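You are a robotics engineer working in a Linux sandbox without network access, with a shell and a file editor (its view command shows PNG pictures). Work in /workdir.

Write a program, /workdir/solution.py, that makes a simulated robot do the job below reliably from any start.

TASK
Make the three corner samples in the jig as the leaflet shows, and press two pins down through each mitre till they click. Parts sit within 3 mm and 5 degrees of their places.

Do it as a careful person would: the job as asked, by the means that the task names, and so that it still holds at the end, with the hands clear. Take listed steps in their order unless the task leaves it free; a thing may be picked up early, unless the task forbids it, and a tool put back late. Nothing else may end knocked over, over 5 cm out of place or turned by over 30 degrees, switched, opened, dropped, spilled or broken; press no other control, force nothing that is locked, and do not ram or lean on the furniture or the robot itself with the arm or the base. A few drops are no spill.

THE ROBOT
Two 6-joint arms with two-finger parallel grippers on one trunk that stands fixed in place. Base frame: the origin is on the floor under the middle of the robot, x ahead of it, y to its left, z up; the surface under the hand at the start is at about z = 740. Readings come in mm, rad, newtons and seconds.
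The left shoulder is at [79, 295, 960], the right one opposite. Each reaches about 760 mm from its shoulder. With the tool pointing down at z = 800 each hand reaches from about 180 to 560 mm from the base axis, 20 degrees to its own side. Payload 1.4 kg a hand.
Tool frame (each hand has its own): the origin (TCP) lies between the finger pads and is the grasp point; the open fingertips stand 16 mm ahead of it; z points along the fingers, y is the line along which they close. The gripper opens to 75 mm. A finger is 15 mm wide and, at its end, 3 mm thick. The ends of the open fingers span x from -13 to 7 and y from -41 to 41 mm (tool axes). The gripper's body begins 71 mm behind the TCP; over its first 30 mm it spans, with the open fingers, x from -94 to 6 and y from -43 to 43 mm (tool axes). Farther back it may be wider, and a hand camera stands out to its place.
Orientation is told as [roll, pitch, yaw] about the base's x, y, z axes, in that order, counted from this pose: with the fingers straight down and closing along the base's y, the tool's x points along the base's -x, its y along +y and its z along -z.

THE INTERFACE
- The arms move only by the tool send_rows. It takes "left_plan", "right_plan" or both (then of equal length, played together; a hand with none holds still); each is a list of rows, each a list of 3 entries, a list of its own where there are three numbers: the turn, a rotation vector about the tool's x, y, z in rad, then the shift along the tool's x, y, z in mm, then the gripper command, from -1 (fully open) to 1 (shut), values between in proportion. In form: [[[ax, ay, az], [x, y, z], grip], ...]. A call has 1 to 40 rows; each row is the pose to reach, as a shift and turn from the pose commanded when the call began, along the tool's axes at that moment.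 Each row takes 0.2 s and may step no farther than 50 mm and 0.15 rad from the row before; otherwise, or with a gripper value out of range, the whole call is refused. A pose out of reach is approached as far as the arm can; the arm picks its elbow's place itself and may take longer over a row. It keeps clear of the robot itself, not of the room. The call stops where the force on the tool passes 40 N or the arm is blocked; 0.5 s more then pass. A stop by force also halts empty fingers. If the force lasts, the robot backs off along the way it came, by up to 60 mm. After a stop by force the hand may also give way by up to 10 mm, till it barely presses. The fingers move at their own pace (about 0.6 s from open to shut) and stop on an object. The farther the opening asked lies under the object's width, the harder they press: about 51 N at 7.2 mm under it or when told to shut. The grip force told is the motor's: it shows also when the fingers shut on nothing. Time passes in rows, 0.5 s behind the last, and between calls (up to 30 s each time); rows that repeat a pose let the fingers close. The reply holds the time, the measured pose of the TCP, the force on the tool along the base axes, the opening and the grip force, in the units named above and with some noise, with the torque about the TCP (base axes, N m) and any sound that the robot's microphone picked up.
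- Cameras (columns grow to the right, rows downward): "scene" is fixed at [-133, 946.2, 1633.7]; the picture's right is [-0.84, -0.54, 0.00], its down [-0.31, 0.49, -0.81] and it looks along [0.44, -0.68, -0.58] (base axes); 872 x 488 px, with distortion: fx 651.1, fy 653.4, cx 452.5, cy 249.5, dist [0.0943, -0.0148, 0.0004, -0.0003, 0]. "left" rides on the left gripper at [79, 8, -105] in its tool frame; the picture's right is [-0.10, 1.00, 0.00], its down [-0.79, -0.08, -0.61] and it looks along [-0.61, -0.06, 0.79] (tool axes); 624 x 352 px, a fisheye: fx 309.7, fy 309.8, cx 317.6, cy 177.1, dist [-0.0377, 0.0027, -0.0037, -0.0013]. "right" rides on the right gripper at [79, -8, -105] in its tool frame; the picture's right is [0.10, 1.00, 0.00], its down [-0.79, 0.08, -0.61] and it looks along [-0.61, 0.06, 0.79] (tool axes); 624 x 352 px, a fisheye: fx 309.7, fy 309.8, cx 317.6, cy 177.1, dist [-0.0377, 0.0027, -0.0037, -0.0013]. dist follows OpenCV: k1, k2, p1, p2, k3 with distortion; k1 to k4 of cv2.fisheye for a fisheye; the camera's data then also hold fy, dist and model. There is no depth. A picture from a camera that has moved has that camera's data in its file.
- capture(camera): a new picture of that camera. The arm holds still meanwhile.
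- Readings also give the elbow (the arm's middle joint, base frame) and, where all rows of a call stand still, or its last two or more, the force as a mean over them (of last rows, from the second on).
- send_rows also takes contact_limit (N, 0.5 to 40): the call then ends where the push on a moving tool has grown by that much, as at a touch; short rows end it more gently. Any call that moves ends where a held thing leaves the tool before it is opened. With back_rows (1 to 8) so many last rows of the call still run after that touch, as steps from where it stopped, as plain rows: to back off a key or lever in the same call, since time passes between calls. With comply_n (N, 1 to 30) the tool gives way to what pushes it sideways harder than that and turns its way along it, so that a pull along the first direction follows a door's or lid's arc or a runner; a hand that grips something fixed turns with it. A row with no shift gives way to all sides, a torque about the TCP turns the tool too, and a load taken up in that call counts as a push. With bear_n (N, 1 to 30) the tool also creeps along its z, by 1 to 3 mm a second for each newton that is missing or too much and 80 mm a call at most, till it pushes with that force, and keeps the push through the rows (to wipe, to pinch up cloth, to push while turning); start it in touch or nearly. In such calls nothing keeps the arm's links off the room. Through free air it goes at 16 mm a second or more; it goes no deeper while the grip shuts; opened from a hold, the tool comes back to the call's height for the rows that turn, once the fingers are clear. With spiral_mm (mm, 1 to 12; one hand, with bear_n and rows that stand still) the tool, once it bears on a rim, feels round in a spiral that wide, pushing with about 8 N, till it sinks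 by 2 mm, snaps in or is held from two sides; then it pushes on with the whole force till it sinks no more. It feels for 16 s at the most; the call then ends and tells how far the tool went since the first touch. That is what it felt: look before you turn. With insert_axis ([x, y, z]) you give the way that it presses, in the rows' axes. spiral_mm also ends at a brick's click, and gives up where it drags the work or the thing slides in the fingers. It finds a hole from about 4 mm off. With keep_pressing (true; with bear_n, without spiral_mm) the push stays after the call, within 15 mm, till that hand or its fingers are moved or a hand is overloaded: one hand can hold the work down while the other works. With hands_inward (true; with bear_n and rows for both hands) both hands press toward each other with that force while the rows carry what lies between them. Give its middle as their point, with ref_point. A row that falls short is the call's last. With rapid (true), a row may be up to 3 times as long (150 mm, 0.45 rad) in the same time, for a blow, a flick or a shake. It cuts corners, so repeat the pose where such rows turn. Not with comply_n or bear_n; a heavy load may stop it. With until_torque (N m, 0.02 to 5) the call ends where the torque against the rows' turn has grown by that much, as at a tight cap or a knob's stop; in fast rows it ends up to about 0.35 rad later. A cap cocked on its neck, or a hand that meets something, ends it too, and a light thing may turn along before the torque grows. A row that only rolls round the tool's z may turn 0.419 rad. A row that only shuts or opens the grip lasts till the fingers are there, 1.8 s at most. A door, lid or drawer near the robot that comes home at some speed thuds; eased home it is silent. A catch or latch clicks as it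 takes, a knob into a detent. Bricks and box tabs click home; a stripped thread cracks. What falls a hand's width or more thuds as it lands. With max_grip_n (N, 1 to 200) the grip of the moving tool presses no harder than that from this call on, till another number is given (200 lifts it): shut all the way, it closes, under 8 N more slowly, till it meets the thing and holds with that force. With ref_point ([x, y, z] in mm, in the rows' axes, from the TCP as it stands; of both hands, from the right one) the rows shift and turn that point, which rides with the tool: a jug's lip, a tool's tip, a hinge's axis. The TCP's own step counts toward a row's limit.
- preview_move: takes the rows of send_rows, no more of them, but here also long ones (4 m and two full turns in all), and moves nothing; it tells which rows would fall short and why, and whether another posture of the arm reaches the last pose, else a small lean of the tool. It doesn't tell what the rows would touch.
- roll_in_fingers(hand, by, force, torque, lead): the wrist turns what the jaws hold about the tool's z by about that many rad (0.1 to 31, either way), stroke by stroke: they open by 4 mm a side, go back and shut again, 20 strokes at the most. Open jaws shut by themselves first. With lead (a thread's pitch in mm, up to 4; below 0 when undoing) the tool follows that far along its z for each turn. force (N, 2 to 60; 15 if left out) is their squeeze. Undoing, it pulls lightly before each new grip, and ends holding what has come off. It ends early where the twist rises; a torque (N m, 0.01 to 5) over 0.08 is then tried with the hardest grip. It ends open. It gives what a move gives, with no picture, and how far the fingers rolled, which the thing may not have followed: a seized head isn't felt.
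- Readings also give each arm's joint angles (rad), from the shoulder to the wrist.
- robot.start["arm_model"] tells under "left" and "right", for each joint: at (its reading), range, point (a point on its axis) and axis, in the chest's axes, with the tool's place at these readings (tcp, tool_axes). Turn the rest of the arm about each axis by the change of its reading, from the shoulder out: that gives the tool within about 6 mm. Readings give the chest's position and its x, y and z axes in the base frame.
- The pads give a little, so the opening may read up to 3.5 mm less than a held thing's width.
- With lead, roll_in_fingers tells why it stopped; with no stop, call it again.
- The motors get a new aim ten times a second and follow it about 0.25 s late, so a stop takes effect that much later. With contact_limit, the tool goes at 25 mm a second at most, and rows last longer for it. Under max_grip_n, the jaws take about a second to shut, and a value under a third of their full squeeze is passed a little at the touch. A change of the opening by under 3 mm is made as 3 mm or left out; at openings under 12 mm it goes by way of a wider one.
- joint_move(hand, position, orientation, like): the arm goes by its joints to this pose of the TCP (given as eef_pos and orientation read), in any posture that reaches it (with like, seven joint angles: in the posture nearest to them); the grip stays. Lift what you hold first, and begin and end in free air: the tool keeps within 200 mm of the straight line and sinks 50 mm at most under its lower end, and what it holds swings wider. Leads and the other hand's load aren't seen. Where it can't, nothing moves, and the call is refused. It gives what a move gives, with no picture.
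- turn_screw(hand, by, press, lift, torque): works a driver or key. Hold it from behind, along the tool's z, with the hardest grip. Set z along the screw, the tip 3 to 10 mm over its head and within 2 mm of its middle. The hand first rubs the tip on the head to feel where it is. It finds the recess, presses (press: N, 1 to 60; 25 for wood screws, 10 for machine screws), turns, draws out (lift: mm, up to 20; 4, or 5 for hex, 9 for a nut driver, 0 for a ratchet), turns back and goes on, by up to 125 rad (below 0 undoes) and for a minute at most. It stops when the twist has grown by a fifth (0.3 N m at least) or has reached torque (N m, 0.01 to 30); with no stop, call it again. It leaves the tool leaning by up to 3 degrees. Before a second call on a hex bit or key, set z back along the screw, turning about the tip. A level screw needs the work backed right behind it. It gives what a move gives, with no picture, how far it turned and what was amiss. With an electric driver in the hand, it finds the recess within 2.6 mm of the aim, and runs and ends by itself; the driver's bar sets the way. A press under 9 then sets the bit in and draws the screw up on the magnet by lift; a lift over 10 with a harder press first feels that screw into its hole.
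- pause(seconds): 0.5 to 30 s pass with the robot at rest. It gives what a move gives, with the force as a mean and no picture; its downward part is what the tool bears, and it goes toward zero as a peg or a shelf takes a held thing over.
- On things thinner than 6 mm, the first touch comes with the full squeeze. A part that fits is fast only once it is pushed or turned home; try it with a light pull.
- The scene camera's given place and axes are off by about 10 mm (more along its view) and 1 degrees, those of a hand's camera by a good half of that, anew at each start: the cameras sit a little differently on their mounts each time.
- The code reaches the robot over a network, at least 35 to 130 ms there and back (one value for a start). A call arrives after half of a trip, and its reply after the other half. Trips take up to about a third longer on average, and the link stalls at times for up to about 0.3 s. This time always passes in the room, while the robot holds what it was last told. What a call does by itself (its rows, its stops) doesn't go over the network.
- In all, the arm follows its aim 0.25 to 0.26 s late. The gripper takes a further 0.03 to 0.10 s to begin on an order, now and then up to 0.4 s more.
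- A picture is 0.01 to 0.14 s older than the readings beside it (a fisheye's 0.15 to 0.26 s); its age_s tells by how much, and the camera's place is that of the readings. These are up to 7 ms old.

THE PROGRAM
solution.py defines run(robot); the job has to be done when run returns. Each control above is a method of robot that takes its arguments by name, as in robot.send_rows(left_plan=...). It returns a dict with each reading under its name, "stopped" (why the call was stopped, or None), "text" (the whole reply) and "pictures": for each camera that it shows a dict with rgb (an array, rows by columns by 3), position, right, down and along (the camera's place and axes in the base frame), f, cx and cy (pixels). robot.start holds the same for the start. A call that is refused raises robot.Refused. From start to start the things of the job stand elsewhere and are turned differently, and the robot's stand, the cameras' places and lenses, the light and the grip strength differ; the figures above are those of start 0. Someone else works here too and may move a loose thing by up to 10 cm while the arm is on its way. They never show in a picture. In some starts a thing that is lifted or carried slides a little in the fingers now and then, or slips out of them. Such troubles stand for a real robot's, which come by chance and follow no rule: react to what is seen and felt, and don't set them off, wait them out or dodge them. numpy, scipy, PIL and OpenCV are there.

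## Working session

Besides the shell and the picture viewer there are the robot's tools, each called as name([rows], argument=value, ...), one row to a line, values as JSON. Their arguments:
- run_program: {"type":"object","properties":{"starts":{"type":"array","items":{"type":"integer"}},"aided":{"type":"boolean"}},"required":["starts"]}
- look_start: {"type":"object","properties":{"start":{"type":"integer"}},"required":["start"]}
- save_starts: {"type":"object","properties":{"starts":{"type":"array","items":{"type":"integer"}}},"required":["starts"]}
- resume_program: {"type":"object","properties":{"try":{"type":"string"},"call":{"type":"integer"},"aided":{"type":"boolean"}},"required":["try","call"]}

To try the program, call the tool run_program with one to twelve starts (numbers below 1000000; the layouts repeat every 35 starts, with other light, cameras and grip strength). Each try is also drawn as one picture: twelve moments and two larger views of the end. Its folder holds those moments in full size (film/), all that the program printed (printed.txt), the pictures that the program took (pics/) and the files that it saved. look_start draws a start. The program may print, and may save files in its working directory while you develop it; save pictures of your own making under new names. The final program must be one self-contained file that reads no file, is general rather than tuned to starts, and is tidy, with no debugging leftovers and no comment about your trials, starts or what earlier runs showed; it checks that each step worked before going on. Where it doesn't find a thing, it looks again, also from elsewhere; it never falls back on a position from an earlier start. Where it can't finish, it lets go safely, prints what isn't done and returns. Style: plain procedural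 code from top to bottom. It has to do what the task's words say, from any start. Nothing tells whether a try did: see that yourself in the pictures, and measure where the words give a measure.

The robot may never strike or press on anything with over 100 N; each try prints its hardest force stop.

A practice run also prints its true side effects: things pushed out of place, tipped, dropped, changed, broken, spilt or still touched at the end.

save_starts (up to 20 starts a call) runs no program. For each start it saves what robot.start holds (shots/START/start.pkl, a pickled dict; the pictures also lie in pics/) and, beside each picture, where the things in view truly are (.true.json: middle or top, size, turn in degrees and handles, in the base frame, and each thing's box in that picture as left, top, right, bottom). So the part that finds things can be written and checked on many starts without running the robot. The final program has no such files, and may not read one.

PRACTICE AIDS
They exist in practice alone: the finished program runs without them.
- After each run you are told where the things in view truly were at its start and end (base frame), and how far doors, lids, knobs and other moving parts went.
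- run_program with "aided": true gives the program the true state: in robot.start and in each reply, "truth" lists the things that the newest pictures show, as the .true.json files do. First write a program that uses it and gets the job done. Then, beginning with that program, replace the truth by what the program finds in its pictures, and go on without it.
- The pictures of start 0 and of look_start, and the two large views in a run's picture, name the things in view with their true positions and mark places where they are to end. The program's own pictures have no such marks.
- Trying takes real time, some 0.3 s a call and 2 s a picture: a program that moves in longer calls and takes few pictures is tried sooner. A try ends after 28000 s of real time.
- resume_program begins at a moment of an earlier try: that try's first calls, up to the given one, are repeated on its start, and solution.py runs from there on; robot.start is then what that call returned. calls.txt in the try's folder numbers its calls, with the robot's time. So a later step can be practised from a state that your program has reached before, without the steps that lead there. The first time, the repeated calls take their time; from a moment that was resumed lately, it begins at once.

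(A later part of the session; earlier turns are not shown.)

run_program(starts=[201,202,203,204,205,206,207,208,209,211,212,213], aided=true)

```text
start 201: the program ran to its end; ended at 2574 s after 2350 calls; force stops 0; side effects: none; picture: runs/038_start201/film.png
truly, at the start (base frame, mm): upright sample leg middle [409.0, 140.0, 799.0], turned 124.0 degrees; lying sample leg middle [580.0, -316.0, 764.0], turned 161.0 degrees; upright sample leg middle [296.0, 209.0, 799.0], turned -120.0 degrees; lying sample leg middle [465.0, -371.0, 764.0], turned -102.0 degrees; upright sample leg middle [517.0, 442.0, 799.0], turned 162.0 degrees; lying sample leg middle [237.0, -198.0, 749.0], turned 74.0 degrees; corner sample job board middle [430.0, 18.0, 757.0], turned -90.0 degrees; pinning jig middle [490.0, 18.0, 798.0], turned -90.0 degrees
truly, at the end (base frame, mm): upright sample leg middle [491.0, 178.0, 814.0], turned -91.0 degrees; lying sample leg middle [488.0, 143.0, 849.0], turned -91.0 degrees; upright sample leg middle [489.0, 53.0, 814.0], turned -91.0 degrees; lying sample leg middle [330.0, 36.0, 765.0], turned 153.0 degrees; upright sample leg middle [487.0, -71.0, 814.0], turned -91.0 degrees; lying sample leg middle [485.0, -106.0, 849.0], turned -90.0 degrees; corner pin middle [413.0, 105.0, 750.0], turned 171.0 degrees; corner pin middle [409.0, 68.0, 750.0], turned -81.0 degrees; corner pin middle [487.0, 52.0, 850.0], turned -33.0 degrees; keepsake button middle [283.0, 538.0, 750.0], turned -90.0 degrees; peg holder middle [283.0, 598.0, 744.0], turned -90.0 degrees
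seated [1, 1, 1, 1, 1, 1] pinned 3 t 2574 pics 667 cpu 359 real 4906

start 202: the program ran to its end; ended at 1284 s after 1090 calls; force stops 0; side effects: none; picture: runs/038_start202/film.png
truly, at the start (base frame, mm): upright sample leg middle [513.0, 372.0, 799.0], turned -171.0 degrees; lying sample leg middle [477.0, -439.0, 764.0], turned 177.0 degrees; upright sample leg middle [524.0, 218.0, 799.0], turned 119.0 degrees; lying sample leg middle [270.0, -396.0, 764.0], turned 41.0 degrees; upright sample leg middle [332.0, 179.0, 799.0], turned 108.0 degrees; lying sample leg middle [624.0, -348.0, 755.0], turned 161.0 degrees; corner sample job board middle [430.0, -32.0, 757.0], turned -90.0 degrees; pinning jig middle [490.0, -32.0, 798.0], turned -90.0 degrees; keepsake button middle [283.0, 488.0, 750.0], turned -90.0 degrees
truly, at the end (base frame, mm): upright sample leg middle [489.0, 128.0, 811.0], turned -90.0 degrees; lying sample leg middle [490.0, 93.0, 846.0], turned -90.0 degrees; upright sample leg middle [490.0, 3.0, 811.0], turned -90.0 degrees; lying sample leg middle [490.0, -33.0, 846.0], turned -90.0 degrees; upright sample leg middle [490.0, -122.0, 811.0], turned -90.0 degrees; lying sample leg middle [490.0, -157.0, 846.0], turned -90.0 degrees; corner pin middle [489.0, 136.0, 851.0], turned -74.0 degrees
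seated [1, 1, 1, 1, 1, 1] pinned 6 t 1284 pics 271 cpu 75 real 2031

start 203: the program ran to its end; ended at 2299 s after 1778 calls; force stops 0; side effects: none; picture: runs/038_start203/film.png
truly, at the start (base frame, mm): upright sample leg middle [475.0, 246.0, 799.0], turned -59.0 degrees; lying sample leg middle [319.0, -150.0, 764.0], turned 36.0 degrees; upright sample leg middle [256.0, 178.0, 799.0], turned 93.0 degrees; lying sample leg middle [226.0, -232.0, 764.0], turned -26.0 degrees; upright sample leg middle [539.0, 387.0, 799.0], turned 62.0 degrees; lying sample leg middle [252.0, -37.0, 764.0], turned 108.0 degrees; corner sample job board middle [380.0, 18.0, 757.0], turned -90.0 degrees; pinning jig middle [440.0, 18.0, 798.0], turned -90.0 degrees; leaflet middle [697.0, 120.0, 873.0], turned -79.0 degrees
truly, at the end (base frame, mm): upright sample leg middle [440.0, 179.0, 811.0], turned -90.0 degrees; lying sample leg middle [441.0, 144.0, 846.0], turned -90.0 degrees; upright sample leg middle [441.0, 53.0, 811.0], turned -91.0 degrees; lying sample leg middle [288.0, 31.0, 767.0], turned 176.0 degrees; upright sample leg middle [441.0, -72.0, 811.0], turned -90.0 degrees; lying sample leg middle [441.0, -107.0, 846.0], turned -90.0 degrees; corner pin middle [440.0, 187.0, 849.0], turned -114.0 degrees; corner pin middle [357.0, 42.0, 750.0], turned 54.0 degrees; corner pin middle [441.0, 52.0, 847.0], turned -6.0 degrees; keepsake button middle [233.0, 538.0, 750.0], turned -90.0 degrees; peg holder middle [233.0, 598.0, 744.0], turned -90.0 degrees; keepsake plate middle [233.0, 638.0, 750.0], turned -90.0 degrees
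seated [1, 1, 1, 1, 1, 1] pinned 5 t 2299 pics 507 cpu 263 real 3503

start 204: the program ran to its end; ended at 1244 s after 1090 calls; force stops 0; side effects: none; picture: runs/038_start204/film.png
truly, at the start (base frame, mm): upright sample leg middle [667.0, 468.0, 799.0], turned 11.0 degrees; lying sample leg middle [530.0, -343.0, 764.0], turned 27.0 degrees; upright sample leg middle [469.0, 213.0, 799.0], turned -138.0 degrees; lying sample leg middle [682.0, -261.0, 764.0], turned -38.0 degrees; upright sample leg middle [396.0, 83.0, 799.0], turned -105.0 degrees; lying sample leg middle [468.0, -166.0, 764.0], turned 3.0 degrees; corner sample job board middle [530.0, 68.0, 757.0], turned -90.0 degrees; pinning jig middle [590.0, 68.0, 798.0], turned -90.0 degrees
truly, at the end (base frame, mm): upright sample leg middle [589.0, 228.0, 811.0], turned -90.0 degrees; lying sample leg middle [589.0, 193.0, 846.0], turned -90.0 degrees; upright sample leg middle [589.0, 103.0, 811.0], turned -90.0 degrees; lying sample leg middle [589.0, 68.0, 846.0], turned -90.0 degrees; upright sample leg middle [589.0, -22.0, 811.0], turned -90.0 degrees; lying sample leg middle [589.0, -57.0, 846.0], turned -90.0 degrees; corner pin middle [519.0, 226.0, 750.0], turned -15.0 degrees; corner pin middle [588.0, -13.0, 866.0], turned 159.0 degrees
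seated [1, 1, 1, 1, 1, 1] pinned 3 t 1244 pics 286 cpu 68 real 2342

start 205: the program ran to its end; ended at 1126 s after 1050 calls; force stops 0; side effects: none; picture: runs/038_start205/film.png
truly, at the start (base frame, mm): upright sample leg middle [346.0, 56.0, 799.0], turned 43.0 degrees; lying sample leg middle [376.0, -420.0, 764.0], turned -93.0 degrees; upright sample leg middle [462.0, 133.0, 799.0], turned -31.0 degrees; lying sample leg middle [278.0, -318.0, 764.0], turned 6.0 degrees; upright sample leg middle [412.0, 140.0, 799.0], turned 96.0 degrees; lying sample leg middle [303.0, -433.0, 764.0], turned -120.0 degrees; corner sample job board middle [430.0, -132.0, 757.0], turned -90.0 degrees; pinning jig middle [490.0, -132.0, 798.0], turned -90.0 degrees; leaflet middle [717.0, -182.0, 873.0], turned -88.0 degrees
truly, at the end (base frame, mm): upright sample leg middle [489.0, 28.0, 811.0], turned -90.0 degrees; lying sample leg middle [489.0, -7.0, 846.0], turned -90.0 degrees; upright sample leg middle [490.0, -96.0, 811.0], turned -90.0 degrees; lying sample leg middle [490.0, -132.0, 846.0], turned -90.0 degrees; upright sample leg middle [490.0, -222.0, 811.0], turned -90.0 degrees; lying sample leg middle [490.0, -257.0, 846.0], turned -90.0 degrees; corner pin middle [489.0, 36.0, 849.0], turned -83.0 degrees; keepsake button middle [283.0, 388.0, 750.0], turned -90.0 degrees; keepsake plate middle [283.0, 488.0, 750.0], turned -90.0 degrees; peg holder middle [283.0, 448.0, 744.0], turned -90.0 degrees; corner sample job board middle [430.0, -132.0, 757.0], turned -90.0 degrees; pinning jig middle [490.0, -132.0, 798.0], turned -90.0 degrees
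seated [1, 1, 1, 1, 1, 1] pinned 6 t 1126 pics 288 cpu 76 real 1952

start 206: the program ran to its end; ended at 1858 s after 1808 calls; force stops 0; side effects: none; picture: runs/038_start206/film.png
truly, at the start (base frame, mm): upright sample leg middle [379.0, 46.0, 799.0], turned -88.0 degrees; lying sample leg middle [643.0, -482.0, 764.0], turned -17.0 degrees; upright sample leg middle [752.0, 210.0, 749.0], turned 42.0 degrees; lying sample leg middle [403.0, -334.0, 764.0], turned 36.0 degrees; upright sample leg middle [409.0, 420.0, 754.0], turned -19.0 degrees; lying sample leg middle [577.0, -421.0, 758.0], turned -90.0 degrees; corner sample job board middle [530.0, -82.0, 757.0], turned -90.0 degrees; pinning jig middle [590.0, -82.0, 798.0], turned -90.0 degrees
truly, at the end (base frame, mm): upright sample leg middle [589.0, 78.0, 811.0], turned -90.0 degrees; lying sample leg middle [590.0, 43.0, 846.0], turned -90.0 degrees; upright sample leg middle [590.0, -47.0, 811.0], turned -90.0 degrees; lying sample leg middle [590.0, -82.0, 846.0], turned -90.0 degrees; upright sample leg middle [409.0, 98.0, 758.0], turned 70.0 degrees; lying sample leg middle [577.0, -421.0, 758.0], turned -90.0 degrees; corner pin middle [589.0, 87.0, 849.0], turned -98.0 degrees; corner pin middle [498.0, 68.0, 750.0], turned -85.0 degrees; corner pin middle [470.0, -142.0, 761.0], turned -90.0 degrees; corner pin middle [470.0, -182.0, 761.0], turned -90.0 degrees; keepsake button middle [370.0, 438.0, 750.0], turned -93.0 degrees; peg holder middle [377.0, 498.0, 744.0], turned -96.0 degrees; keepsake plate middle [381.0, 538.0, 750.0], turned -96.0 degrees
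seated [0, 1, 1, 0, 1, 1] pinned 3 t 1858 pics 426 cpu 110 real 2857

start 207: the program ran to its end; ended at 1075 s after 790 calls; force stops 0; side effects: none; picture: runs/038_start207/film.png
truly, at the start (base frame, mm): upright sample leg middle [252.0, 400.0, 799.0], turned 12.0 degrees; lying sample leg middle [338.0, -343.0, 764.0], turned 79.0 degrees; upright sample leg middle [492.0, 439.0, 799.0], turned 144.0 degrees; lying sample leg middle [408.0, -352.0, 764.0], turned 77.0 degrees; upright sample leg middle [472.0, 278.0, 799.0], turned 110.0 degrees; lying sample leg middle [226.0, -343.0, 764.0], turned -94.0 degrees; corner sample job board middle [380.0, 18.0, 757.0], turned -90.0 degrees; pinning jig middle [440.0, 18.0, 798.0], turned -90.0 degrees; keepsake button middle [233.0, 538.0, 750.0], turned -90.0 degrees
truly, at the end (base frame, mm): upright sample leg middle [439.0, 178.0, 811.0], turned -90.0 degrees; lying sample leg middle [439.0, 142.0, 846.0], turned -89.0 degrees; upright sample leg middle [440.0, 53.0, 811.0], turned -90.0 degrees; lying sample leg middle [440.0, 17.0, 846.0], turned -90.0 degrees; upright sample leg middle [440.0, -73.0, 811.0], turned -91.0 degrees; lying sample leg middle [440.0, -108.0, 846.0], turned -90.0 degrees; corner pin middle [439.0, 186.0, 849.0], turned -109.0 degrees; corner pin middle [339.0, -54.0, 757.0], turned -128.0 degrees; peg holder middle [233.0, 598.0, 744.0], turned -90.0 degrees; keepsake plate middle [233.0, 638.0, 750.0], turned -90.0 degrees
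seated [1, 1, 1, 1, 1, 1] pinned 5 t 1075 pics 215 cpu 66 real 1598

start 208: the program ran to its end; ended at 1309 s after 1180 calls; force stops 0; side effects: none; picture: runs/038_start208/film.png
truly, at the start (base frame, mm): upright sample leg middle [489.0, 226.0, 799.0], turned 162.0 degrees; lying sample leg middle [328.0, -400.0, 764.0], turned 158.0 degrees; upright sample leg middle [350.0, 289.0, 799.0], turned -107.0 degrees; lying sample leg middle [353.0, -154.0, 764.0], turned 142.0 degrees; upright sample leg middle [441.0, 175.0, 799.0], turned -20.0 degrees; lying sample leg middle [637.0, -324.0, 764.0], turned -125.0 degrees; corner sample job board middle [480.0, -32.0, 757.0], turned -90.0 degrees; pinning jig middle [540.0, -32.0, 798.0], turned -90.0 degrees; keepsake button middle [333.0, 488.0, 750.0], turned -90.0 degrees
truly, at the end (base frame, mm): upright sample leg middle [540.0, 128.0, 811.0], turned -90.0 degrees; lying sample leg middle [539.0, 92.0, 846.0], turned -90.0 degrees; upright sample leg middle [539.0, 3.0, 811.0], turned -90.0 degrees; lying sample leg middle [539.0, -32.0, 846.0], turned -90.0 degrees; upright sample leg middle [539.0, -122.0, 811.0], turned -90.0 degrees; lying sample leg middle [539.0, -157.0, 846.0], turned -91.0 degrees
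seated [1, 1, 1, 1, 1, 1] pinned 6 t 1309 pics 301 cpu 70 real 2239

start 209: the program ran to its end; ended at 1457 s after 1391 calls; force stops 0; side effects: none; picture: runs/038_start209/film.png
truly, at the start (base frame, mm): upright sample leg middle [662.0, 373.0, 799.0], turned -155.0 degrees; lying sample leg middle [585.0, -427.0, 758.0], turned -19.0 degrees; upright sample leg middle [682.0, 152.0, 799.0], turned 25.0 degrees; lying sample leg middle [399.0, -424.0, 764.0], turned -29.0 degrees; upright sample leg middle [602.0, 251.0, 799.0], turned 132.0 degrees; lying sample leg middle [380.0, -239.0, 764.0], turned -149.0 degrees; corner sample job board middle [530.0, -32.0, 757.0], turned -90.0 degrees; pinning jig middle [590.0, -32.0, 798.0], turned -90.0 degrees; keepsake button middle [383.0, 488.0, 750.0], turned -90.0 degrees
truly, at the end (base frame, mm): upright sample leg middle [590.0, 128.0, 811.0], turned -90.0 degrees; lying sample leg middle [590.0, 93.0, 846.0], turned -90.0 degrees; upright sample leg middle [589.0, 3.0, 811.0], turned -90.0 degrees; lying sample leg middle [589.0, -33.0, 846.0], turned -90.0 degrees; upright sample leg middle [590.0, -122.0, 811.0], turned -90.0 degrees; lying sample leg middle [589.0, -157.0, 846.0], turned -91.0 degrees; keepsake button middle [383.0, 488.0, 750.0], turned -90.0 degrees; peg holder middle [383.0, 548.0, 744.0], turned -90.0 degrees; keepsake plate middle [383.0, 588.0, 750.0], turned -90.0 degrees
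seated [1, 1, 1, 1, 1, 1] pinned 6 t 1457 pics 332 cpu 82 real 2392

start 211: the program ran to its end; ended at 1236 s after 1116 calls; force stops 0; side effects: none; picture: runs/038_start211/film.png
truly, at the start (base frame, mm): upright sample leg middle [329.0, 112.0, 799.0], turned -96.0 degrees; lying sample leg middle [360.0, -345.0, 764.0], turned 41.0 degrees; upright sample leg middle [682.0, 76.0, 784.0], turned 89.0 degrees; lying sample leg middle [322.0, 25.0, 764.0], turned 73.0 degrees; upright sample leg middle [385.0, -86.0, 799.0], turned -22.0 degrees; lying sample leg middle [386.0, -244.0, 764.0], turned -41.0 degrees; corner sample job board middle [480.0, -82.0, 757.0], turned -90.0 degrees; pinning jig middle [540.0, -82.0, 798.0], turned -90.0 degrees; keepsake button middle [333.0, 438.0, 750.0], turned -90.0 degrees
truly, at the end (base frame, mm): upright sample leg middle [541.0, 77.0, 811.0], turned -90.0 degrees; lying sample leg middle [541.0, 42.0, 846.0], turned -91.0 degrees; upright sample leg middle [541.0, -47.0, 811.0], turned -90.0 degrees; lying sample leg middle [541.0, -83.0, 846.0], turned -90.0 degrees; upright sample leg middle [541.0, -172.0, 811.0], turned -90.0 degrees; lying sample leg middle [540.0, -208.0, 846.0], turned -90.0 degrees; keepsake button middle [333.0, 438.0, 750.0], turned -90.0 degrees; peg holder middle [333.0, 498.0, 744.0], turned -90.0 degrees; keepsake plate middle [333.0, 538.0, 750.0], turned -90.0 degrees
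seated [1, 1, 1, 1, 1, 1] pinned 6 t 1236 pics 295 cpu 104 real 2068

start 212: the program ran to its end; ended at 508 s after 334 calls; force stops 0; side effects: none; picture: runs/038_start212/film.png
truly, at the start (base frame, mm): upright sample leg middle [632.0, 43.0, 749.0], turned -23.0 degrees; lying sample leg middle [625.0, -449.0, 749.0], turned 86.0 degrees; upright sample leg middle [411.0, -29.0, 799.0], turned -166.0 degrees; lying sample leg middle [277.0, -134.0, 764.0], turned 141.0 degrees; upright sample leg middle [474.0, 232.0, 799.0], turned 146.0 degrees; lying sample leg middle [566.0, -174.0, 764.0], turned 99.0 degrees; corner sample job board middle [430.0, -82.0, 757.0], turned -90.0 degrees; pinning jig middle [490.0, -82.0, 798.0], turned -90.0 degrees; keepsake button middle [283.0, 438.0, 750.0], turned -90.0 degrees
truly, at the end (base frame, mm): upright sample leg middle [653.0, 39.0, 749.0], turned -5.0 degrees; lying sample leg middle [625.0, -449.0, 749.0], turned 86.0 degrees; upright sample leg middle [490.0, -47.0, 811.0], turned -91.0 degrees; lying sample leg middle [490.0, -82.0, 846.0], turned -90.0 degrees; upright sample leg middle [474.0, 232.0, 799.0], turned 146.0 degrees; lying sample leg middle [566.0, -174.0, 764.0], turned 99.0 degrees; corner pin middle [370.0, 18.0, 761.0], turned -90.0 degrees; peg holder middle [283.0, 498.0, 744.0], turned -90.0 degrees; keepsake plate middle [283.0, 538.0, 750.0], turned -90.0 degrees
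seated [0, 1, 0, 0, 1, 0] pinned 2 t 508 pics 94 cpu 97 real 711

start 213: the program ran to its end; ended at 1794 s after 1446 calls; force stops 0; side effects: none; picture: runs/038_start213/film.png
truly, at the start (base frame, mm): upright sample leg middle [438.0, 243.0, 799.0], turned 161.0 degrees; lying sample leg middle [399.0, -464.0, 764.0], turned 98.0 degrees; upright sample leg middle [680.0, 214.0, 799.0], turned -102.0 degrees; lying sample leg middle [376.0, -330.0, 764.0], turned -33.0 degrees; upright sample leg middle [562.0, 206.0, 799.0], turned 130.0 degrees; lying sample leg middle [527.0, -373.0, 764.0], turned 148.0 degrees; corner sample job board middle [530.0, -132.0, 757.0], turned -90.0 degrees; pinning jig middle [590.0, -132.0, 798.0], turned -90.0 degrees; keepsake button middle [383.0, 388.0, 750.0], turned -90.0 degrees
truly, at the end (base frame, mm): upright sample leg middle [590.0, 28.0, 811.0], turned -90.0 degrees; lying sample leg middle [590.0, -7.0, 846.0], turned -90.0 degrees; upright sample leg middle [590.0, -97.0, 811.0], turned -90.0 degrees; lying sample leg middle [590.0, -132.0, 846.0], turned -90.0 degrees; upright sample leg middle [590.0, -222.0, 811.0], turned -90.0 degrees; lying sample leg middle [590.0, -258.0, 846.0], turned -90.0 degrees; corner pin middle [494.0, -207.0, 750.0], turned -126.0 degrees
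seated [1, 1, 1, 1, 1, 1] pinned 5 t 1794 pics 378 cpu 175 real 2670
```

```bash
cd /workdir; python pl.py 038 | cut -c1-330
```

```text
038_start201
pin red 0 right [0.3  0.38 0.19] t 654 /a1 d-4.2 s4:11.6 p12:6. |a1 d6.8 p12:1.9 T
pin grey 0 left [0.3  -0.42 -0.22] t 732 /a1 d-5.5 s9:8.9 / /a8 d2.6 / /a1 d-5.9 s0:5.7 / /a1 d-9.3 s0:6.4 / /a1 d-8.0 s0:6.3 / /a1 d-6.1 s0:6.4 / /a1 d-8.3 s0:8.9 / /a2 d-8.4 s0:6.2 / /a1 d-6.3 s0:6.0 / /a1 d-4.3 s0:6.3 / /a1 d-4.6 s0:10.1 p4:6.1 |a3 d1.5 p4:-2.9 Fa3 d0.0 p4:-5.7 Fa1 d-1.4 p4:-3.4 Fa3 d0.7 Fa2 d-1.6 p4:-5.2 Fa4
pin black 0 left [0.2  -0.24 -0.27] t 1248 /a1 d3.4 /a2 d1.4 /a2 d-5.1 s17:18.1 /a2 d1.2 /a2 d-0.0 /a2 d-4.6 s17:18.2 /a3 d-1.6 s3:22.0 /a1 d-1.1 /a1 d-0.2 /a2 d0.9 /a1 d0.3 /a1 d-5.6 s17:18.2 /a3 d-0.2 /a1 d-5. s17:18.3
pin red 1 right [0.3  0.3  0.18] t 1746 /a1 d2.1 /a3 d2.4 /a1 d1.5 /a1 d1.8 /a3 d1.9 /a4 d1.8 /a1 d2.0 /a3 d2.0 /a3 d1.5 /a2 d1.5 /a1 d1.6 /a3 d-5.3 s6:11.8 p16:8.4 |a2 d9.5 p16:2.2 T
pin grey 1 left [0.3  -0.49 -0.23] t 2134 /a1 d-6.0 s0:10.9 p12:-0.5 |
pin black 1 left [0.2  -0.34 -0.29] t 2192 /a2 d2.2 /a1 d2.1 /a2 d2.1 /a5 d2.2 /a2 d2.7 /a1 d2.3 /a2 d2.4 /a2 d2.1 /a1 d2.0 /a3 d2.0 /a3 d2.0 /a2 d2.2 /a1 d2.1 /a1 d2.3
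038_start202
pin red 0 right [0.3  0.29 0.1] t 735 /a3 d-4.5 s5:12.8 p16:6.5 |a2 d7.9 p12:1.9 T
pin grey 0 left [0.3  -0.51 -0.31] t 820 /a2 d-0.4 /a1 d-6.3 s8:10.3 p16:6.3 |a1 d7.2 p8:2.6 T
pin black 0 left [0.2  -0.37 -0.08] t 929 /a3 d-4.9 s8:11.1 p16:5.4 |a1 d6.3 p8:3.2 T
pin red 1 right [0.3  0.19 0.08] t 1009 /a2 d-6.7 s1:12.4 p16:5.5 |a2 d7.3 p12:1.9 T
pin grey 1 left [0.4  -0.57 -0.32] t 1085 /a5 d-6.5 s3:10.3 p16:7.9 |a1 d8.6 p12:1.4 T
pin black 1 left [0.2  -0.44 -0.1] t 1191 /a3 d-4.3 s3:11.9 p16:6.8 |a3 d7.5 p12:1.7 T
038_start203
pin red 0 right [0.1  0.24 0.31] t 1173 /a2 d-6.9 s3:12.4 p12:5.2 |a2 d6.6 p8:3.5 T
pin grey 0 left [0.1  -0.43 -0.21] t 1248 /a4 d-2.5 s3:22.6 /a2 d-8.4 s17:15.6 /a1 d-2.5 s3:22.6 /a1 d-6.5 s3:9.2 / /a7 d2.1 /a4 d-1.9 s3:23.2 /a1 d-1.1 /a3 d-1.1 / /a1 d-9.2 s0:2.8 / /a5 d-4.9 s0:4.9 / /a1 d-4.1 s0:8.0 / /a2 d-4.7 s0:6.5 / /aX / /a8 d-5.6 s0:3.1
pin black 0 left [0.1  0.06 -0.24] t 1794 /a1 d3.0 /a5 d1.7 /a1 d-0.4 /a1 d-0.0 /a1 d-0.0 /a1 d-6.2 s17:17.0 /a2 d-4.1 s5:12.0 p16:5.2 |a4 d6.8 p12:2.1 T
pin red 1 right [0.1  0.16 0.29] t 2042 /a1 d-5.6 s12:9.9 p8:7.4 |a2 d10.0 p12:2.1 T
pin grey 1 left [0.2  -0.51 -0.23] t 2128 /a1 d-6.1 s2:11.2 p12:0.1 |
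pin black 1 left [0.1  -0.04 -0.26] t 2204 /a2 d-5.6 s16:13.1 p16:5.9 |a1 d6.8 p12:2.2 T
038_start204
pin red 0 right [0.6  0.28 0.44] t 494 /a1 d-1.8 STOP right stopped in ro d-8.8 PIN LOST
pin grey 0 left [0.5  -0.21 -0.38] t 552 /a2 d-6.8 s5:10.5 p16:5.7 |a2 d6.4 p12:1.1 T
pin black 0 left [0.4  -0.06 -0.17] t 640 /a1 d-6.4 s2:11.6 p12:5.7 |a1 d6.2 p8:2.5 T
pin red 1 right [0.6  0.21 0.42] t 714 /a1 d-6.4 s2:11.0 p16:6.1 |a3 d6.7 p8:2.2 T
pin grey 1 left [0.5  -0.28 -0.39] t 818 /a7 d0.1 STOP left stopped in row d-0.1 PIN LOST
pin black 1 left [0.4  -0.14 -0.19] t 904 /a5 d-8.9 s0:13.1 p4:5.6 |a3 d3.2 p24:2.3 Fa1 d3.2 p24:1.9 Fa2 d3.1 p24:1.9 Fa4 d3.3 p24:2.2 Fa2 d3.1 p24:2.3 Fa2 d4.2 p24:2.1 Fa5 d3.1 p24:2.1 Fa4 d0.9 p4:0.5 F
038_start205
pin red 0 right [0.2  0.31 0.17] t 508 /a2 d-5.0 s5:10.6 p12:5.7 |a1 d7.0 p12:2.1 T
pin grey 0 right [0.3  0.22 0.14] t 576 /a2 d-6.1 s9:11. p16:6.1 |a3 d7.7 p12:1.8 T
pin black 0 left [0.3  -0.59 -0.3] t 658 /a6 d-0.5 /a3 d-5.5 s2:12.9 p12:5.6 |a6 d6.9 p8:2.1 T
pin red 1 right [0.2  0.19 0.15] t 799 /a2 d-5.4 s7:13.4 p16:6.1 |a1 d7.2 p12:2.2 T
pin grey 1 right [0.3  0.12 0.12] t 882 /a6 d-6.6 s2:11.2 p16:7.0 |a4 d8.5 p12:1.9 T
pin black 1 left [0.3  -0.35 -0.32] t 979 /a5 d-6.7 s17:15.7 /a3 d-7.0 s1:12.9 p16:6.4 |a1 d7.6 p8:2.9 T
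038_start206
pin grey 0 right [0.6  0.2  0.44] t 792 /a2 d-6.8 s2:12.4 p12:5.9 |a1 d7. Fa4 d7. Fa1 d6.0 p8:1.2 T
pin black 0 left [0.5  -0.33 -0.41] t 904 /a8 d-7.1 s7:12.7 p16:7.9 |a3 d8.8 Fa1 d8.8 Fa1 d8.9 p12:0.6 T
pin grey 1 right [0.6  0.12 0.42] t 1064 /a2 d-0.1 /a1 d-4.4 s1:12.1 p12:6.5 |a1 d7.6 Fa4 d7.7 Fa2 d7.6 Fa3 d7.3 Fa3 d6.7 p12:1.2 T
pin black 1 left [0.5  -0.39 -0.42] t 1243 /aX /a5 d1.6 /a4 d-5.2 s0:6.5 /a1 d-4.0 s0:6.4 /a7 d-5.9 s0:8.3 /a6 d-4.6 s0:6.6 /a5 d-8.3 p4:6.5 |a4 d1.1 p20:0.5 Fa5 d1.2 p16:0.5 Fa5 d1.1 p20:0.5 Fa5 d2.2 p16:0.5 Fa4 d1.2 p16:0.5 Fa1 d1.1 p16:0.5 Fa4 d1.0 Fa4 d1.2 p16:0.5 F
038_start207
pin red 0 right [0.2  0.51 0.29] t 638 STOP right stopped in ro PIN LOST
pin grey 0 left [0.2  -0.46 -0.23] t 670 /a2 d-4.3 s2:10.7 p16:5.8 |a1 d7.2 p12:1.9 T
pin black 0 left [0.1  0.03 -0.25] t 751 /a3 d-6.2 s2:11.2 p16:5.8 |a2 d6.6 p12:1.7 T
pin red 1 right [0.2  0.43 0.27] t 829 /a1 d-6.8 s9:13.1 p16:6.0 |a1 d7.3 p8:3.9 T
pin grey 1 left [0.2  -0.53 -0.25] t 912 /a1 d-6.8 s4:13.2 p16:5.4 |a2 d6.7 p12:2.0 T
pin black 1 left [0.1  -0.07 -0.27] t 994 STOP left stopped in row /a1 d-4.5 s2:12.3 p16:8.0 |a1 d8.7 p12:1.8 T
038_start208
pin red 0 right [0.4  0.23 0.37] t 520 /a2 d-6.2 s9:11.9 p12:6.9 |a1 d7.8 p12:1.7 T
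pin grey 0 left [0.5  -0.43 -0.56] t 610 /a2 d-0. /a9 d-5.4 s1:12.4 p16:7.1 |a1 d7.9 Fa1 d8.0 Fa1 d8.0 Fa1 d7.9 p8:2.3 T
pin black 0 left [0.4  -0.29 -0.34] t 797 /a4 d-4.8 s3:11.1 p12:6.7 |a2 d7.4 p12:1.4 T
pin red 1 right [0.4  0.15 0.36] t 887 /a2 d-5.4 s4:12. p16:7.8 |a1 d9. p12:1.7 T
pin grey 1 right [0.5  0.32 0.57] t 970 /a6 d0.3 /a1 d0.0 /a5 d-6.7 s9:10.8 p16:8.1 |a2 d3.1 Fa9 d9.5 p12:1.9 T
pin black 1 left [0.4  -0.37 -0.36] t 1189 /a4 d-5.9 s6:12.9 p16:6.5 |a3 d7.3 p12:1.8 T
038_start209
pin red 0 right [0.5  0.12 0.29] t 524 /a5 d-6.1 s9:12.9 p12:7.0 |a3 d8.9 p12:0.3 T
pin grey 0 left [0.6  -0.39 -0.53] t 634 /a3 d-6.9 s2:12.0 p12:7.2 |a1 d8.3 Fa1 d7.8 Fa5 d3.2 Fa2 d6.5 Fa2 d7.6 p12:1.1 T
pin black 0 left [0.5  -0.26 -0.34] t 820 /a1 d-5.0 s2:10.7 p16:5.5 |a5 d6.7 p8:2.0 T
pin red 1 right [0.5  0.33 0.28] t 910 /a3 d0.2 /a6 d-7.8 s2:13.2 p12:6.9 |a2 d7.6 p12:1.6 T
pin grey 1 left [0.6  -0.44 -0.55] t 1040 /a1 d0.1 /a5 d0.0 /a2 d-4.3 s1:13.2 p12:6.9 |aX FaX Fa3 d5.5 Fa1 d5.5 p8:2.4 T
pin black 1 left [0.5  -0.33 -0.36] t 1306 /aX /a3 d-7.0 s5:12.6 p16:6.4 |a1 d7.6 p12:2.1 T
038_start211
pin red 0 right [0.3  0.18 0.33] t 581 /a5 d-0.3 /a1 d-5.1 s8:10.2 p12:6.3 |a1 d7.8 p8:3.8 T
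pin grey 0 right [0.5  0.35 0.25] t 688 /a2 d-0.4 /a4 d-6.5 s2:10.4 p16:7.4 |a1 d8.7 p12:2.1 T
pin black 0 left [0.4  -0.35 -0.4] t 795 / /a3 d-6.7 s12:9.9 p12:6.9 |a2 d8.0 p8:3.1 T
pin red 1 right [0.3  0.09 0.31] t 894 /a3 d0.1 /a4 d-5.8 s6:10.4 p12:6.2 |a3 d7.9 Fa1 d7.8 p8:3.2 T
pin grey 1 right [0.5  0.27 0.23] t 1031 /a4 d-7.5 s14:11.2 p16:8. |a3 d9.5 p12:2.3 T
pin black 1 left [0.5  -0.42 -0.41] t 1144 /a2 d-4.7 s8:12.7 p12:6.7 |a1 d8.3 p12:2.1 T
038_start212
pin grey 0 right [0.3  0.28 0.19] t 336 /a2 d-4.2 s4:11.1 p12:6.2 |a4 d6.9 p12:1.7 T
pin grey 1 right [0.3  0.19 0.17] t 426 /a1 d-7.6 s6:11.4 p16:6.1 |a1 d7.4 p12:1.9 T
038_start213
pin red 0 right [0.4  0.18 0.1] t 1028 /a2 d-7.1 s5:10.7 p12:6.5 |a1 d7.4 p12:1.7 T
pin grey 0 right [0.5  0.36 0.32] t 1112 /a4 d-5.5 s5:10.5 p12:6.6 |a1 d7.5 Fa1 d7.6 p8:2.1 T
pin black 0 left [0.7  -0.46 -0.23] t 1211 /a3 d-0.2 /a2 d-0.0 /a2 d-6.6 s1:13.3 p16:7.7 |a3 d7.7 Fa1 d5.5 Fa2 d7.6 p12:0.5 T
pin red 1 right [0.4  0.09 0.09] t 1381 /a2 d-6.3 s17:16.1 STOP right stopped in ro PIN LOST
pin grey 1 right [0.5  0.27 0.31] t 1461 /a2 d-7.1 s17:10.5 p12:7.2 |a2 d8.2 p8:2.3 T
pin black 1 left [0.7  -0.51 -0.54] t 1551 /a1 d0.2 /a2 d-5.4 s2:11.1 p16:8.1 |a1 d9.1 Fa2 d6.8 Fa1 d9.2 Fa1 d9.1 Fa3 d9.1 Fa2 d7.6 p20:0.5 Fa3 d6.4 Fa2 d6.4 p8:1.8 T
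```

```bash
cd /workdir; for s in 204 207 213; do echo == $s; grep -n -B7 -A4 "STOP" runs/038_start$s/log.txt | cut -c1-260; done
```

```text
== 204
118-pin ('red', 0) ('right', array([0.6 , 0.28, 0.44])) t 494 
119-  take 4 gap 2.5 [ 3.33 -0.2  12.39]
120-    tip 77 [-7.45  1.12] 14
121-    hole 78 [ 0.09 -0.4 ] 0.26 [ 0.07 -0.34]
122-   aimed 1 79 [-0.42 -0.09] [0. 0. 0.] | [-0.4  1.  30. ] t2
123-   dip 80 [ 0.14 -0.12 -1.02] [0.3 0.5 1.4] | [-1.4  0.  25. ] t3
124-   dip 81 [ 0.09 -0.16 -1.88] [-0.1 -0.7  0.6] | [-1.4  0.  25. ] t3
125:  STOP right stopped in row 4 (right hand): the held thing left the tool; the commanded pose is now the measured one stopped in row 4 (right hand): the held thing left the tool; the commanded pose is now the measured one [ 50.04 -87.11 138.94]
126-   dip 82 [-1.71 -1.3  -8.89] [-0.7 -0.2  0.9] | 
127-  PIN LOST 
128-pin ('grey', 0) ('left', array([ 0.5 , -0.21, -0.38])) t 552 
129-  take 2 gap 2.5 [ 1.97 -0.02 11.72]
--
201-    hole 166 [ 0.73 -0.08] 0.21 [ 0.62 -0.07]
202-    hole 167 [-1.1   0.17] 0.27 [-0.31  0.07]
203-    hole 170 [-0.39  0.21] 0.27 [-0.65  0.25]
204-    hole 172 [ 0.63 -0.2 ] 0.29 [-0.11  0.07]
205-    hole 173 [ 0.14 -0.07] 0.22 [0.01 0.02]
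206-   aimed 7 173 [-0.77  0.21] [0. 0. 0.] | [ 2.6 -1.  29. ] t3
207-   dip 174 [ 1.48 -0.35  0.18] [-2.6  2.2  0.2] | [ 2.6 -1.  25. ] t3
208:  STOP left stopped in row 4 (left hand): the held thing left the tool; the commanded pose is now the measured one stopped in row 4 (left hand): the held thing left the tool; the commanded pose is now the measured one [ 61.71  34.46 146.94]
209-   dip 175 [ 3.96 -1.26 -0.18] [-0.6  0.9  0.3] | 
210-  PIN LOST 
211-pin ('black', 1) ('left', array([ 0.4 , -0.14, -0.19])) t 904 
212-  take 1 gap 2.5 [ 1.33  0.   12.28]
== 207
32- found 1 36 missing []
33-upright grey t 278 left n1 c3.7 w18 skew0.0 from [-120.  245.   71.] [-0.   -0.17 -0.98] to [ 60.  38. 108.] [ 0.   -0.17 -0.98] seat0.3
34-  leg 37 0.12 105 [-0.1  0.1  0.   0.8  0.7  9. ]
35-  leg 38 0.19 94 [ 0.1  0.2  0.  -0.9  0.9 13. ]
36-  gap 17.3 [ 0.4  0.8 -0.1  1.9 -1.2 -0.3]
37-  slid? 0.37 0.40
38-  grasp 39 0.37 90 [ 1.5 -0.1  1.1  4.4 46.8 -1.6]
39:  STOP left stopped in row 9 (left hand): the held thing left the tool; the commanded pose is now the measured one stopped in row 9 (left hand): the held thing left the tool; the commanded pose is now the measured one [-21.19 142.62 132.69]
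40-  LOST 0.0 
41- found 1 43 missing []
42-upright grey t 359 left n1 c3.7 w18 skew0.0 from [-43. 172.  71.] [-0.   -0.17 -0.98] to [ 60.  38. 108.] [ 0.   -0.17 -0.98] seat0.3
43-  leg 44 0.22 99 [-0.2  0.4  0.   0.6  2.  -6.1]
--
99-  free 21.2 | true [-2  0  6] y0 t11 
100-  tip [-11.55 154.15 105.74] [-10.73 154.07 110.09] | true [-1  0  6] y0 t7 
101-  tip [-11.55 154.15 105.74] [ -7.12 153.69 120.95] | true [ 0 -1  0] y0 t0 
102-  open | true [ 0 -1  0] y0 t0 
103-  sits 78 [0.57 0.18 0.22 0.1  0.28 0.14] [1 0 0 0 0 0] [ 0.4 -0.2  0.1 -2.7 -8.3  0.9] | true [ 0 -1  0] y0 t0 
104-pin ('red', 0) ('right', array([0.2 , 0.51, 0.29])) t 638 
105-  take 4 gap 2.9 [ 0.44  0.04 11.07]
106:  STOP right stopped in row 6 (right hand): the held thing left the tool; the commanded pose is now the measured one stopped in row 6 (right hand): the held thing left the tool; the commanded pose is now the measured one [-56.27 -73.91 101.21]
107-  PIN LOST 
108-pin ('grey', 0) ('left', array([ 0.2 , -0.46, -0.23])) t 670 
109-  take 2 gap 2.5 [ 1.08 -0.14 11.37]
110-    tip 85 [-0.41 -0.03] 19
--
201-   dip 185 [ 0.55 -0.02  6.72] [0.6 0.2 2.5] | [-0.4  0.   6. ] t0
202-   dip 186 [ 0.57 -0.05  6.76] [-2.3  2.6  1.2] | [-0.4  0.   6. ] t0
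203-   push 4 [ 0.65 -0.11  6.55] [0.5 0.  5.8] 0.0 | [-0.4  0.   6. ] t0 
204-   push 8 [ 0.49 -0.08  5.41] [0.2 0.1 7.9] 0.0 | [-0.4  0.   5. ] t1 
205-   push 12 [ 0.18 -0.08  2.01] [-1.2  0.1 12.3] 0.0 | [-0.4  0.   1. ] t1 heard: snap
206-   pressed 189 True | [-0.4  0.   1. ] t1
207-pin ('black', 1) ('left', array([ 0.1 , -0.07, -0.27])) t 994 
208:  STOP left stopped in row 6 (left hand): the held thing left the tool; the commanded pose is now the measured one stopped in row 6 (left hand): the held thing left the tool; the commanded pose is now the measured one [-60.51  59.55  59.01]
209-  take 1 gap 0.0 [ 1.93 -0.04 11.81]
210-  take 1 gap 2.9 [ 1.2  -0.31  9.81]
211-    tip 196 [-1.06  0.88] 35
212-    hole 197 [-0.09 -0.78] 0.07 [-0.03 -0.26]
== 213
289-   sink 11 [-0.02  0.94 16.16] [-3.  -0.5  2.1] | [-0.4  1.  16. ] t1
290-   sink 12 [-0.89  1.25 16.24] [ 2.6 -0.5  3. ] | [-0.4  1.  16. ] t1
291-   sink 13 [-1.3  0.8 16.2] [-3.   0.1  2.4] | [-1.4  0.  16. ] t1
292-   sink 14 [ 0.05  0.74 16.18] [-3.  -0.6  2.8] | [-0.4  0.  16. ] t1
293-   sink 15 [-0.98  1.07 16.2 ] [ 3.9 -0.4  3.6] | [-0.4  1.  16. ] t1
294-   sink 16 [-1.17  0.6  16.13] [-1.8  0.1  1.7] | [-1.4  0.  16. ] t1
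295-   sink 17 [ 0.02  0.69 16.12] [-3.3 -1.3  2.4] | [-0.4  0.  16. ] t1
296:  STOP right stopped in row 7 (right hand): the held thing left the tool; the commanded pose is now the measured one heard: thud | stopped in row 7 (right hand): the held thing left the tool; the commanded pose is now the measured one [ -6.77 -94.59 150.23
297-  PIN LOST 
298-pin ('grey', 1) ('right', array([0.5 , 0.27, 0.31])) t 1461 
299-  take 3 gap 2.4 [ 1.33  0.34 11.81]
300-    tip 272 [ 0.85 -0.16] 25
```

```bash
cd /workdir; for s in 201 203; do echo == $s; sed -n '1,/^pin /p' runs/038_start$s/log.txt | grep -v "^  leg\|^  grasp\|^  foot\|^  gap\|above" | cut -c1-200 | tail -n 62; done
```

```text
== 201
 found 1 14 missing []
upright red t 75 left n2 c6.3 w18 skew0.0 from [ 87. 424.  61.] [ 0.17 -0.05 -0.98] to [-119.   60.   61.] [ 0.15 -0.09 -0.98] rest
  open | true [-179  151  -12] y240 t0 
  rests 19 0.45 126 [ 0.5  1.4 -0.2 -6.3 -1.5 -0.5]
upright red t 122 right n1 c3.2 w18 skew0.0 from [-118.   61.   61.] [ 0.15 -0.09 -0.98] to [ 60. -89.  92.] [ 0.    0.17 -0.98] seat0.0
  slid? 0.16 0.19
  open | true [0 0 0] y0 t0 
  sits 26 [0.31 0.18 0.12 0.1  0.08 0.07 0.08] [1 0 0 0 0 0 0] [ 0.  -0.2 -0.1  0.9  8.2  0.1] | true [0 0 0] y0 t0 
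upright grey t 185 left n1 c4.2 w18 skew0.0 from [-131.  196.   71.] [-0.17 -0.3  -0.94] to [ 60.  40. 102.] [ 0.   -0.34 -0.94] seat0.0
  slid? 0.28 0.26
  open | true [0 0 0] y0 t0 
  sits 33 [0.54 0.34 0.32 0.31 0.28 0.26 0.24] [1 0 0 0 0 0 0] [ 0.2  0.   0.1 -6.1 -3.4 -4.4] | true [0 0 0] y0 t0 
upright black t 230 left n1 c3.1 w18 skew0.0 from [-19. 119.  71.] [-0.  0. -1.] to [ 60. 162. 102.] [ 0.  0. -1.] seat0.0
  slid? 0.38 0.38
  open | true [0 0 0] y0 t0 
  sits 40 [0.49 0.24 0.22 0.19 0.19 0.2  0.2 ] [1 0 0 0 0 0 0] [ 0.1 -0.2 -0.   0.4 -8.1 -3.5] | true [0 0 0] y0 t0 
lying red t 274 right n3 c14.9 w30 skew0.0 from [-197. -231.   12.] [ 0.14  0.48 -0.87] to [-114.  -70.   65.] [-0.43  0.75 -0.5 ] rest
  STOP right None right hand out of reach, approached as far as the arm can: row 26 (row 26: the arm would meet the robot's body; short by 19.0 mm and 0.0 rad) [-194.86 -249.48   68.48]
  slid? 0.28 0.30
  other destination
  open | true [-177    5  -47] y268 t90 JIG [2 1 0] 0
  rests 49 0.38 147 [-0.7  0.9 -1.3 12.6 13.8 -3.3]
lying red t 362 left n2 c9.2 w18 skew0.0 from [-118. -119.   58.] [-0.01  0.01 -1.  ] to [-121.  119.   61.] [-0. -0. -1.] rest
 found 1 54 missing []
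lying red t 417 right n3 c14.3 w30 skew0.0 from [-122. -210.   21.] [ 0.02  0.5  -0.87] to [-114. -130.   65.] [-0.43  0.75 -0.5 ] rest
  open | true [-178    5  -47] y261 t90 JIG [2 1 0] 0
  rests 59 0.58 120 [-0.1  0.2  0.4  5.4 11.8  1.6]
lying red t 457 left n2 c9.2 w18 skew0.0 from [-121. -121.   61.] [-0.  0. -1.] to [-121.  118.   61.] [-0. -0. -1.] rest
  slid? 0.32 0.32
  open | true [-179  246  -47] y262 t90 JIG [2 1 0] 0
  rests 64 0.38 164 [-0.   0.1 -0.1 -5.1 10.3 -1.8]
lying red t 492 left n1 c6.1 w18 skew0.0 from [-129.  104.   87.] [ 0.38  0.66 -0.64] to [ 60. -88. 115.] [ 0.   -0.64 -0.77] seat0.0
  slid? 0.29 0.29
  down tilt 0 lift 0.0 [-1.51  0.09  0.67] [ 1.7 -0.7  1.4] | true [2 1 0] y0 t1 JIG [2 1 0] 0
  open | true [2 1 0] y0 t0 JIG [2 1 0] 0
  sits 71 [0.47 0.19 0.04 0.1  0.25 0.06] [1 0 0 0 0 0] [ 0.4 -0.  -0.5 -0.2  3.1 -2.9] | true [2 1 0] y0 t0 JIG [2 1 0] 0
lying grey t 539 right n1 c5.2 w18 skew0.0 from [  31. -411.   36.] [ 0.07  0.33 -0.94] to [ 60. -23. 119.] [ 0.    0.34 -0.94] seat0.4
  down tilt 0 lift 2.0 [ 0.61 -0.27 -1.41] [ 1.5  0.9 -0.4] | true [2 1 0] y0 t0 JIG [2 1 0] 0
  open | true [2 1 0] y0 t0 JIG [2 1 0] 0
  sits 78 [0.65 0.26 0.28 0.12 0.3  0.23] [1 0 0 0 0 0] [  0.5  -0.1  -0.1   4.5 -14.7  -0.6] | true [2 1 0] y0 t0 JIG [2 1 0] 0
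lying black t 588 right n1 c6.7 w18 skew0.0 from [ 134. -329.   34.] [ 0.61 -0.21 -0.77] to [ 57. 108. 119.] [ 0.07  0.64 -0.76] seat1.2
  slid? 0.43 0.46
  down tilt 6 lift 3.8 [ 0.76 -0.3   2.43] [ 0.3  0.6 -0.4] | true [1 2 6] y0 t6 JIG [2 1 0] 0
  down tilt 6 lift 3.8 [ 0.13 -0.24 -0.5 ] [0.7 0.  0.8] | true [1 2 3] y0 t6 JIG [2 1 0] 0
  lean | true [1 2 3] y0 t6 JIG [2 1 0] 0
  free 21.1 | true [1 1 0] y0 t1 JIG [2 1 0] 0
  tip [-11.07 115.93 101.15] [ -9.88 115.25 109.32] | true [2 1 0] y0 t0 JIG [2 1 0] 0
  tip [-11.07 115.93 101.15] [ -9.26 115.28 117.  ] | true [2 1 0] y0 t0 JIG [2 1 0] 0
  open | true [2 1 0] y0 t0 JIG [2 1 0] 0
  sits 85 [0.49 0.13 0.18 0.12 0.19 0.12] [1 0 0 0 0 0] [  0.8  -0.4  -0.8   1.3 -16.4   3.3] | true [2 1 0] y0 t0 JIG [2 1 0] 0
pin ('red', 0) ('right', array([0.3 , 0.38, 0.19])) t 654 
== 203
 found 1 14 missing [('upright', 'grey')]
 found 1 16 missing [('upright', 'grey')]
 found 0.7 18 missing [('upright', 'grey')]
 found 0.5 22 missing [('upright', 'grey')]
 found 0.2 25 missing [('upright', 'grey')]
 found 0 29 missing [('upright', 'grey')]
 found 0 33 missing [('upright', 'grey')]
upright red t 348 left n1 c3.7 w18 skew0.0 from [157. 365.  71.] [ 0.16  0.3  -0.94] to [ 60. -85. 102.] [ 0.   -0.34 -0.94] seat0.0
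  slid? 0.34 0.31
  open | true [0 0 0] y0 t0 
  sits 44 [0.41 0.16 0.19 0.14 0.14 0.14 0.12] [1 0 0 0 0 0 0] [-0.  -0.4 -0.2  0.5  4.9  0.3] | true [0 0 0] y0 t0 
 found 1 48 missing [('upright', 'grey')]
 found 1 49 missing [('upright', 'grey')]
 found 0.7 50 missing [('upright', 'grey')]
 found 0.5 53 missing [('upright', 'grey')]
 found 0.2 57 missing [('upright', 'grey')]
 found 0 61 missing [('upright', 'grey')]
 found 0 65 missing [('upright', 'grey')]
upright grey t 678 None
upright black t 678 left n1 c3.6 w18 skew0.0 from [ 93. 231.  71.] [ 0.09 -0.15 -0.98] to [ 60. 163. 108.] [ 0.   -0.17 -0.98] seat0.3
  slid? 0.42 0.47
  open | true [0 0 0] y0 t0 
  sits 75 [0.52 0.26 0.21 0.2  0.23 0.21 0.2 ] [1 0 0 0 0 0 0] [ 0.3 -0.3  0.1 -1.7  5.7 -6.6] | true [0 0 0] y0 t0 
 found 1 79 missing [('upright', 'grey')]
 found 1 81 missing [('upright', 'grey')]
 found 0.7 82 missing [('upright', 'grey')]
 found 0.5 86 missing [('upright', 'grey')]
 found 0.2 90 missing [('upright', 'grey')]
 found 0 94 missing [('upright', 'grey')]
 found 0 97 missing []
upright grey t 936 left n1 c4.6 w18 skew0.0 from [-123.  154.   70.] [-0.02  0.34 -0.94] to [ 60.  41. 108.] [ 0.   -0.34 -0.94] seat0.3
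  slid? 0.50 0.50
  open | true [0 0 0] y0 t0 
  sits 104 [0.54 0.42 0.26 0.27 0.23 0.23 0.21] [1 0 0 0 0 0 0] [-0.2  0.1  0.2 -2.1  2.2  5.2] | true [0 0 0] y0 t0 
lying red t 998 right n1 c4.9 w18 skew0.0 from [-131.  -44.   36.] [ 0.05 -0.17 -0.98] to [  60. -137.  119.] [ 0.    0.17 -0.98] seat0.4
  down tilt 0 lift 2.0 [0.7  1.04 1.07] [ 0.4 -1.1  1.5] | true [0 1 2] y0 t2 
  lean | true [0 1 2] y0 t2 
  free 21.1 | true [0 0 0] y0 t0 
  tip [  -9.75 -137.98  103.56] [  -9.48 -137.79  110.69] | true [0 0 0] y0 t0 
  tip [  -9.75 -137.98  103.56] [  -8.54 -137.54  119.65] | true [0 0 0] y0 t0 
  open | true [0 0 0] y0 t0 
  sits 111 [0.48 0.16 0.18 0.11 0.23 0.16] [1 0 0 0 0 0] [-0.  -0.1  0.2 -2.6 -6.  -1.6] | true [0 0 0] y0 t0 
lying grey t 1049 right n2 c7.6 w18 skew0.0 from [-141. -256.   27.] [-0.31  0.15 -0.94] to [-112.  -72.   27.] [-0.19  0.28 -0.94] rest
  open | true [-179  -62  -82] y34 t0 
  rests 116 0.68 92 [  0.7  -1.7  -1.7 -36.7  33.1   5.4]
lying grey t 1083 left n1 c4.3 w18 skew0.0 from [-130.  -44.   36.] [ 0.1  -0.14 -0.98] to [ 60.  21. 119.] [ 0.   -0.17 -0.98] seat0.4
  slid? 0.67 0.65
  down tilt 0 lift 2.0 [ 0.01 -0.59 -1.26] [ 1.6 -0.6  0.1] | true [0 0 0] y0 t1 
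  open | true [0 0 0] y0 t0 
  sits 123 [0.7  0.22 0.25 0.13 0.32 0.23] [1 0 0 0 0 0] [ 0.5 -0.2 -0.1 -1.7 -1.6 -0.9] | true [0 0 0] y0 t0 
lying black t 1124 left n1 c5.3 w18 skew0.0 from [ -77. -180.   36.] [ 0. -0. -1.] to [ 60. 144. 120.] [ 0. -0. -1.] seat0.4
  slid? 0.62 0.65
  down tilt 0 lift 2.0 [ 0.76 -0.25 -0.98] [0.1 0.3 1. ] | true [0 1 2] y0 t1 
  open | true [0 0 0] y0 t0 
  sits 130 [0.44 0.11 0.04 0.09 0.11 0.11] [1 0 0 0 0 0] [-0.2 -0.2 -0.  -3.1  0.9 -2.4] | true [0 0 0] y0 t0 
pin ('red', 0) ('right', array([0.1 , 0.24, 0.31])) t 1173 
```

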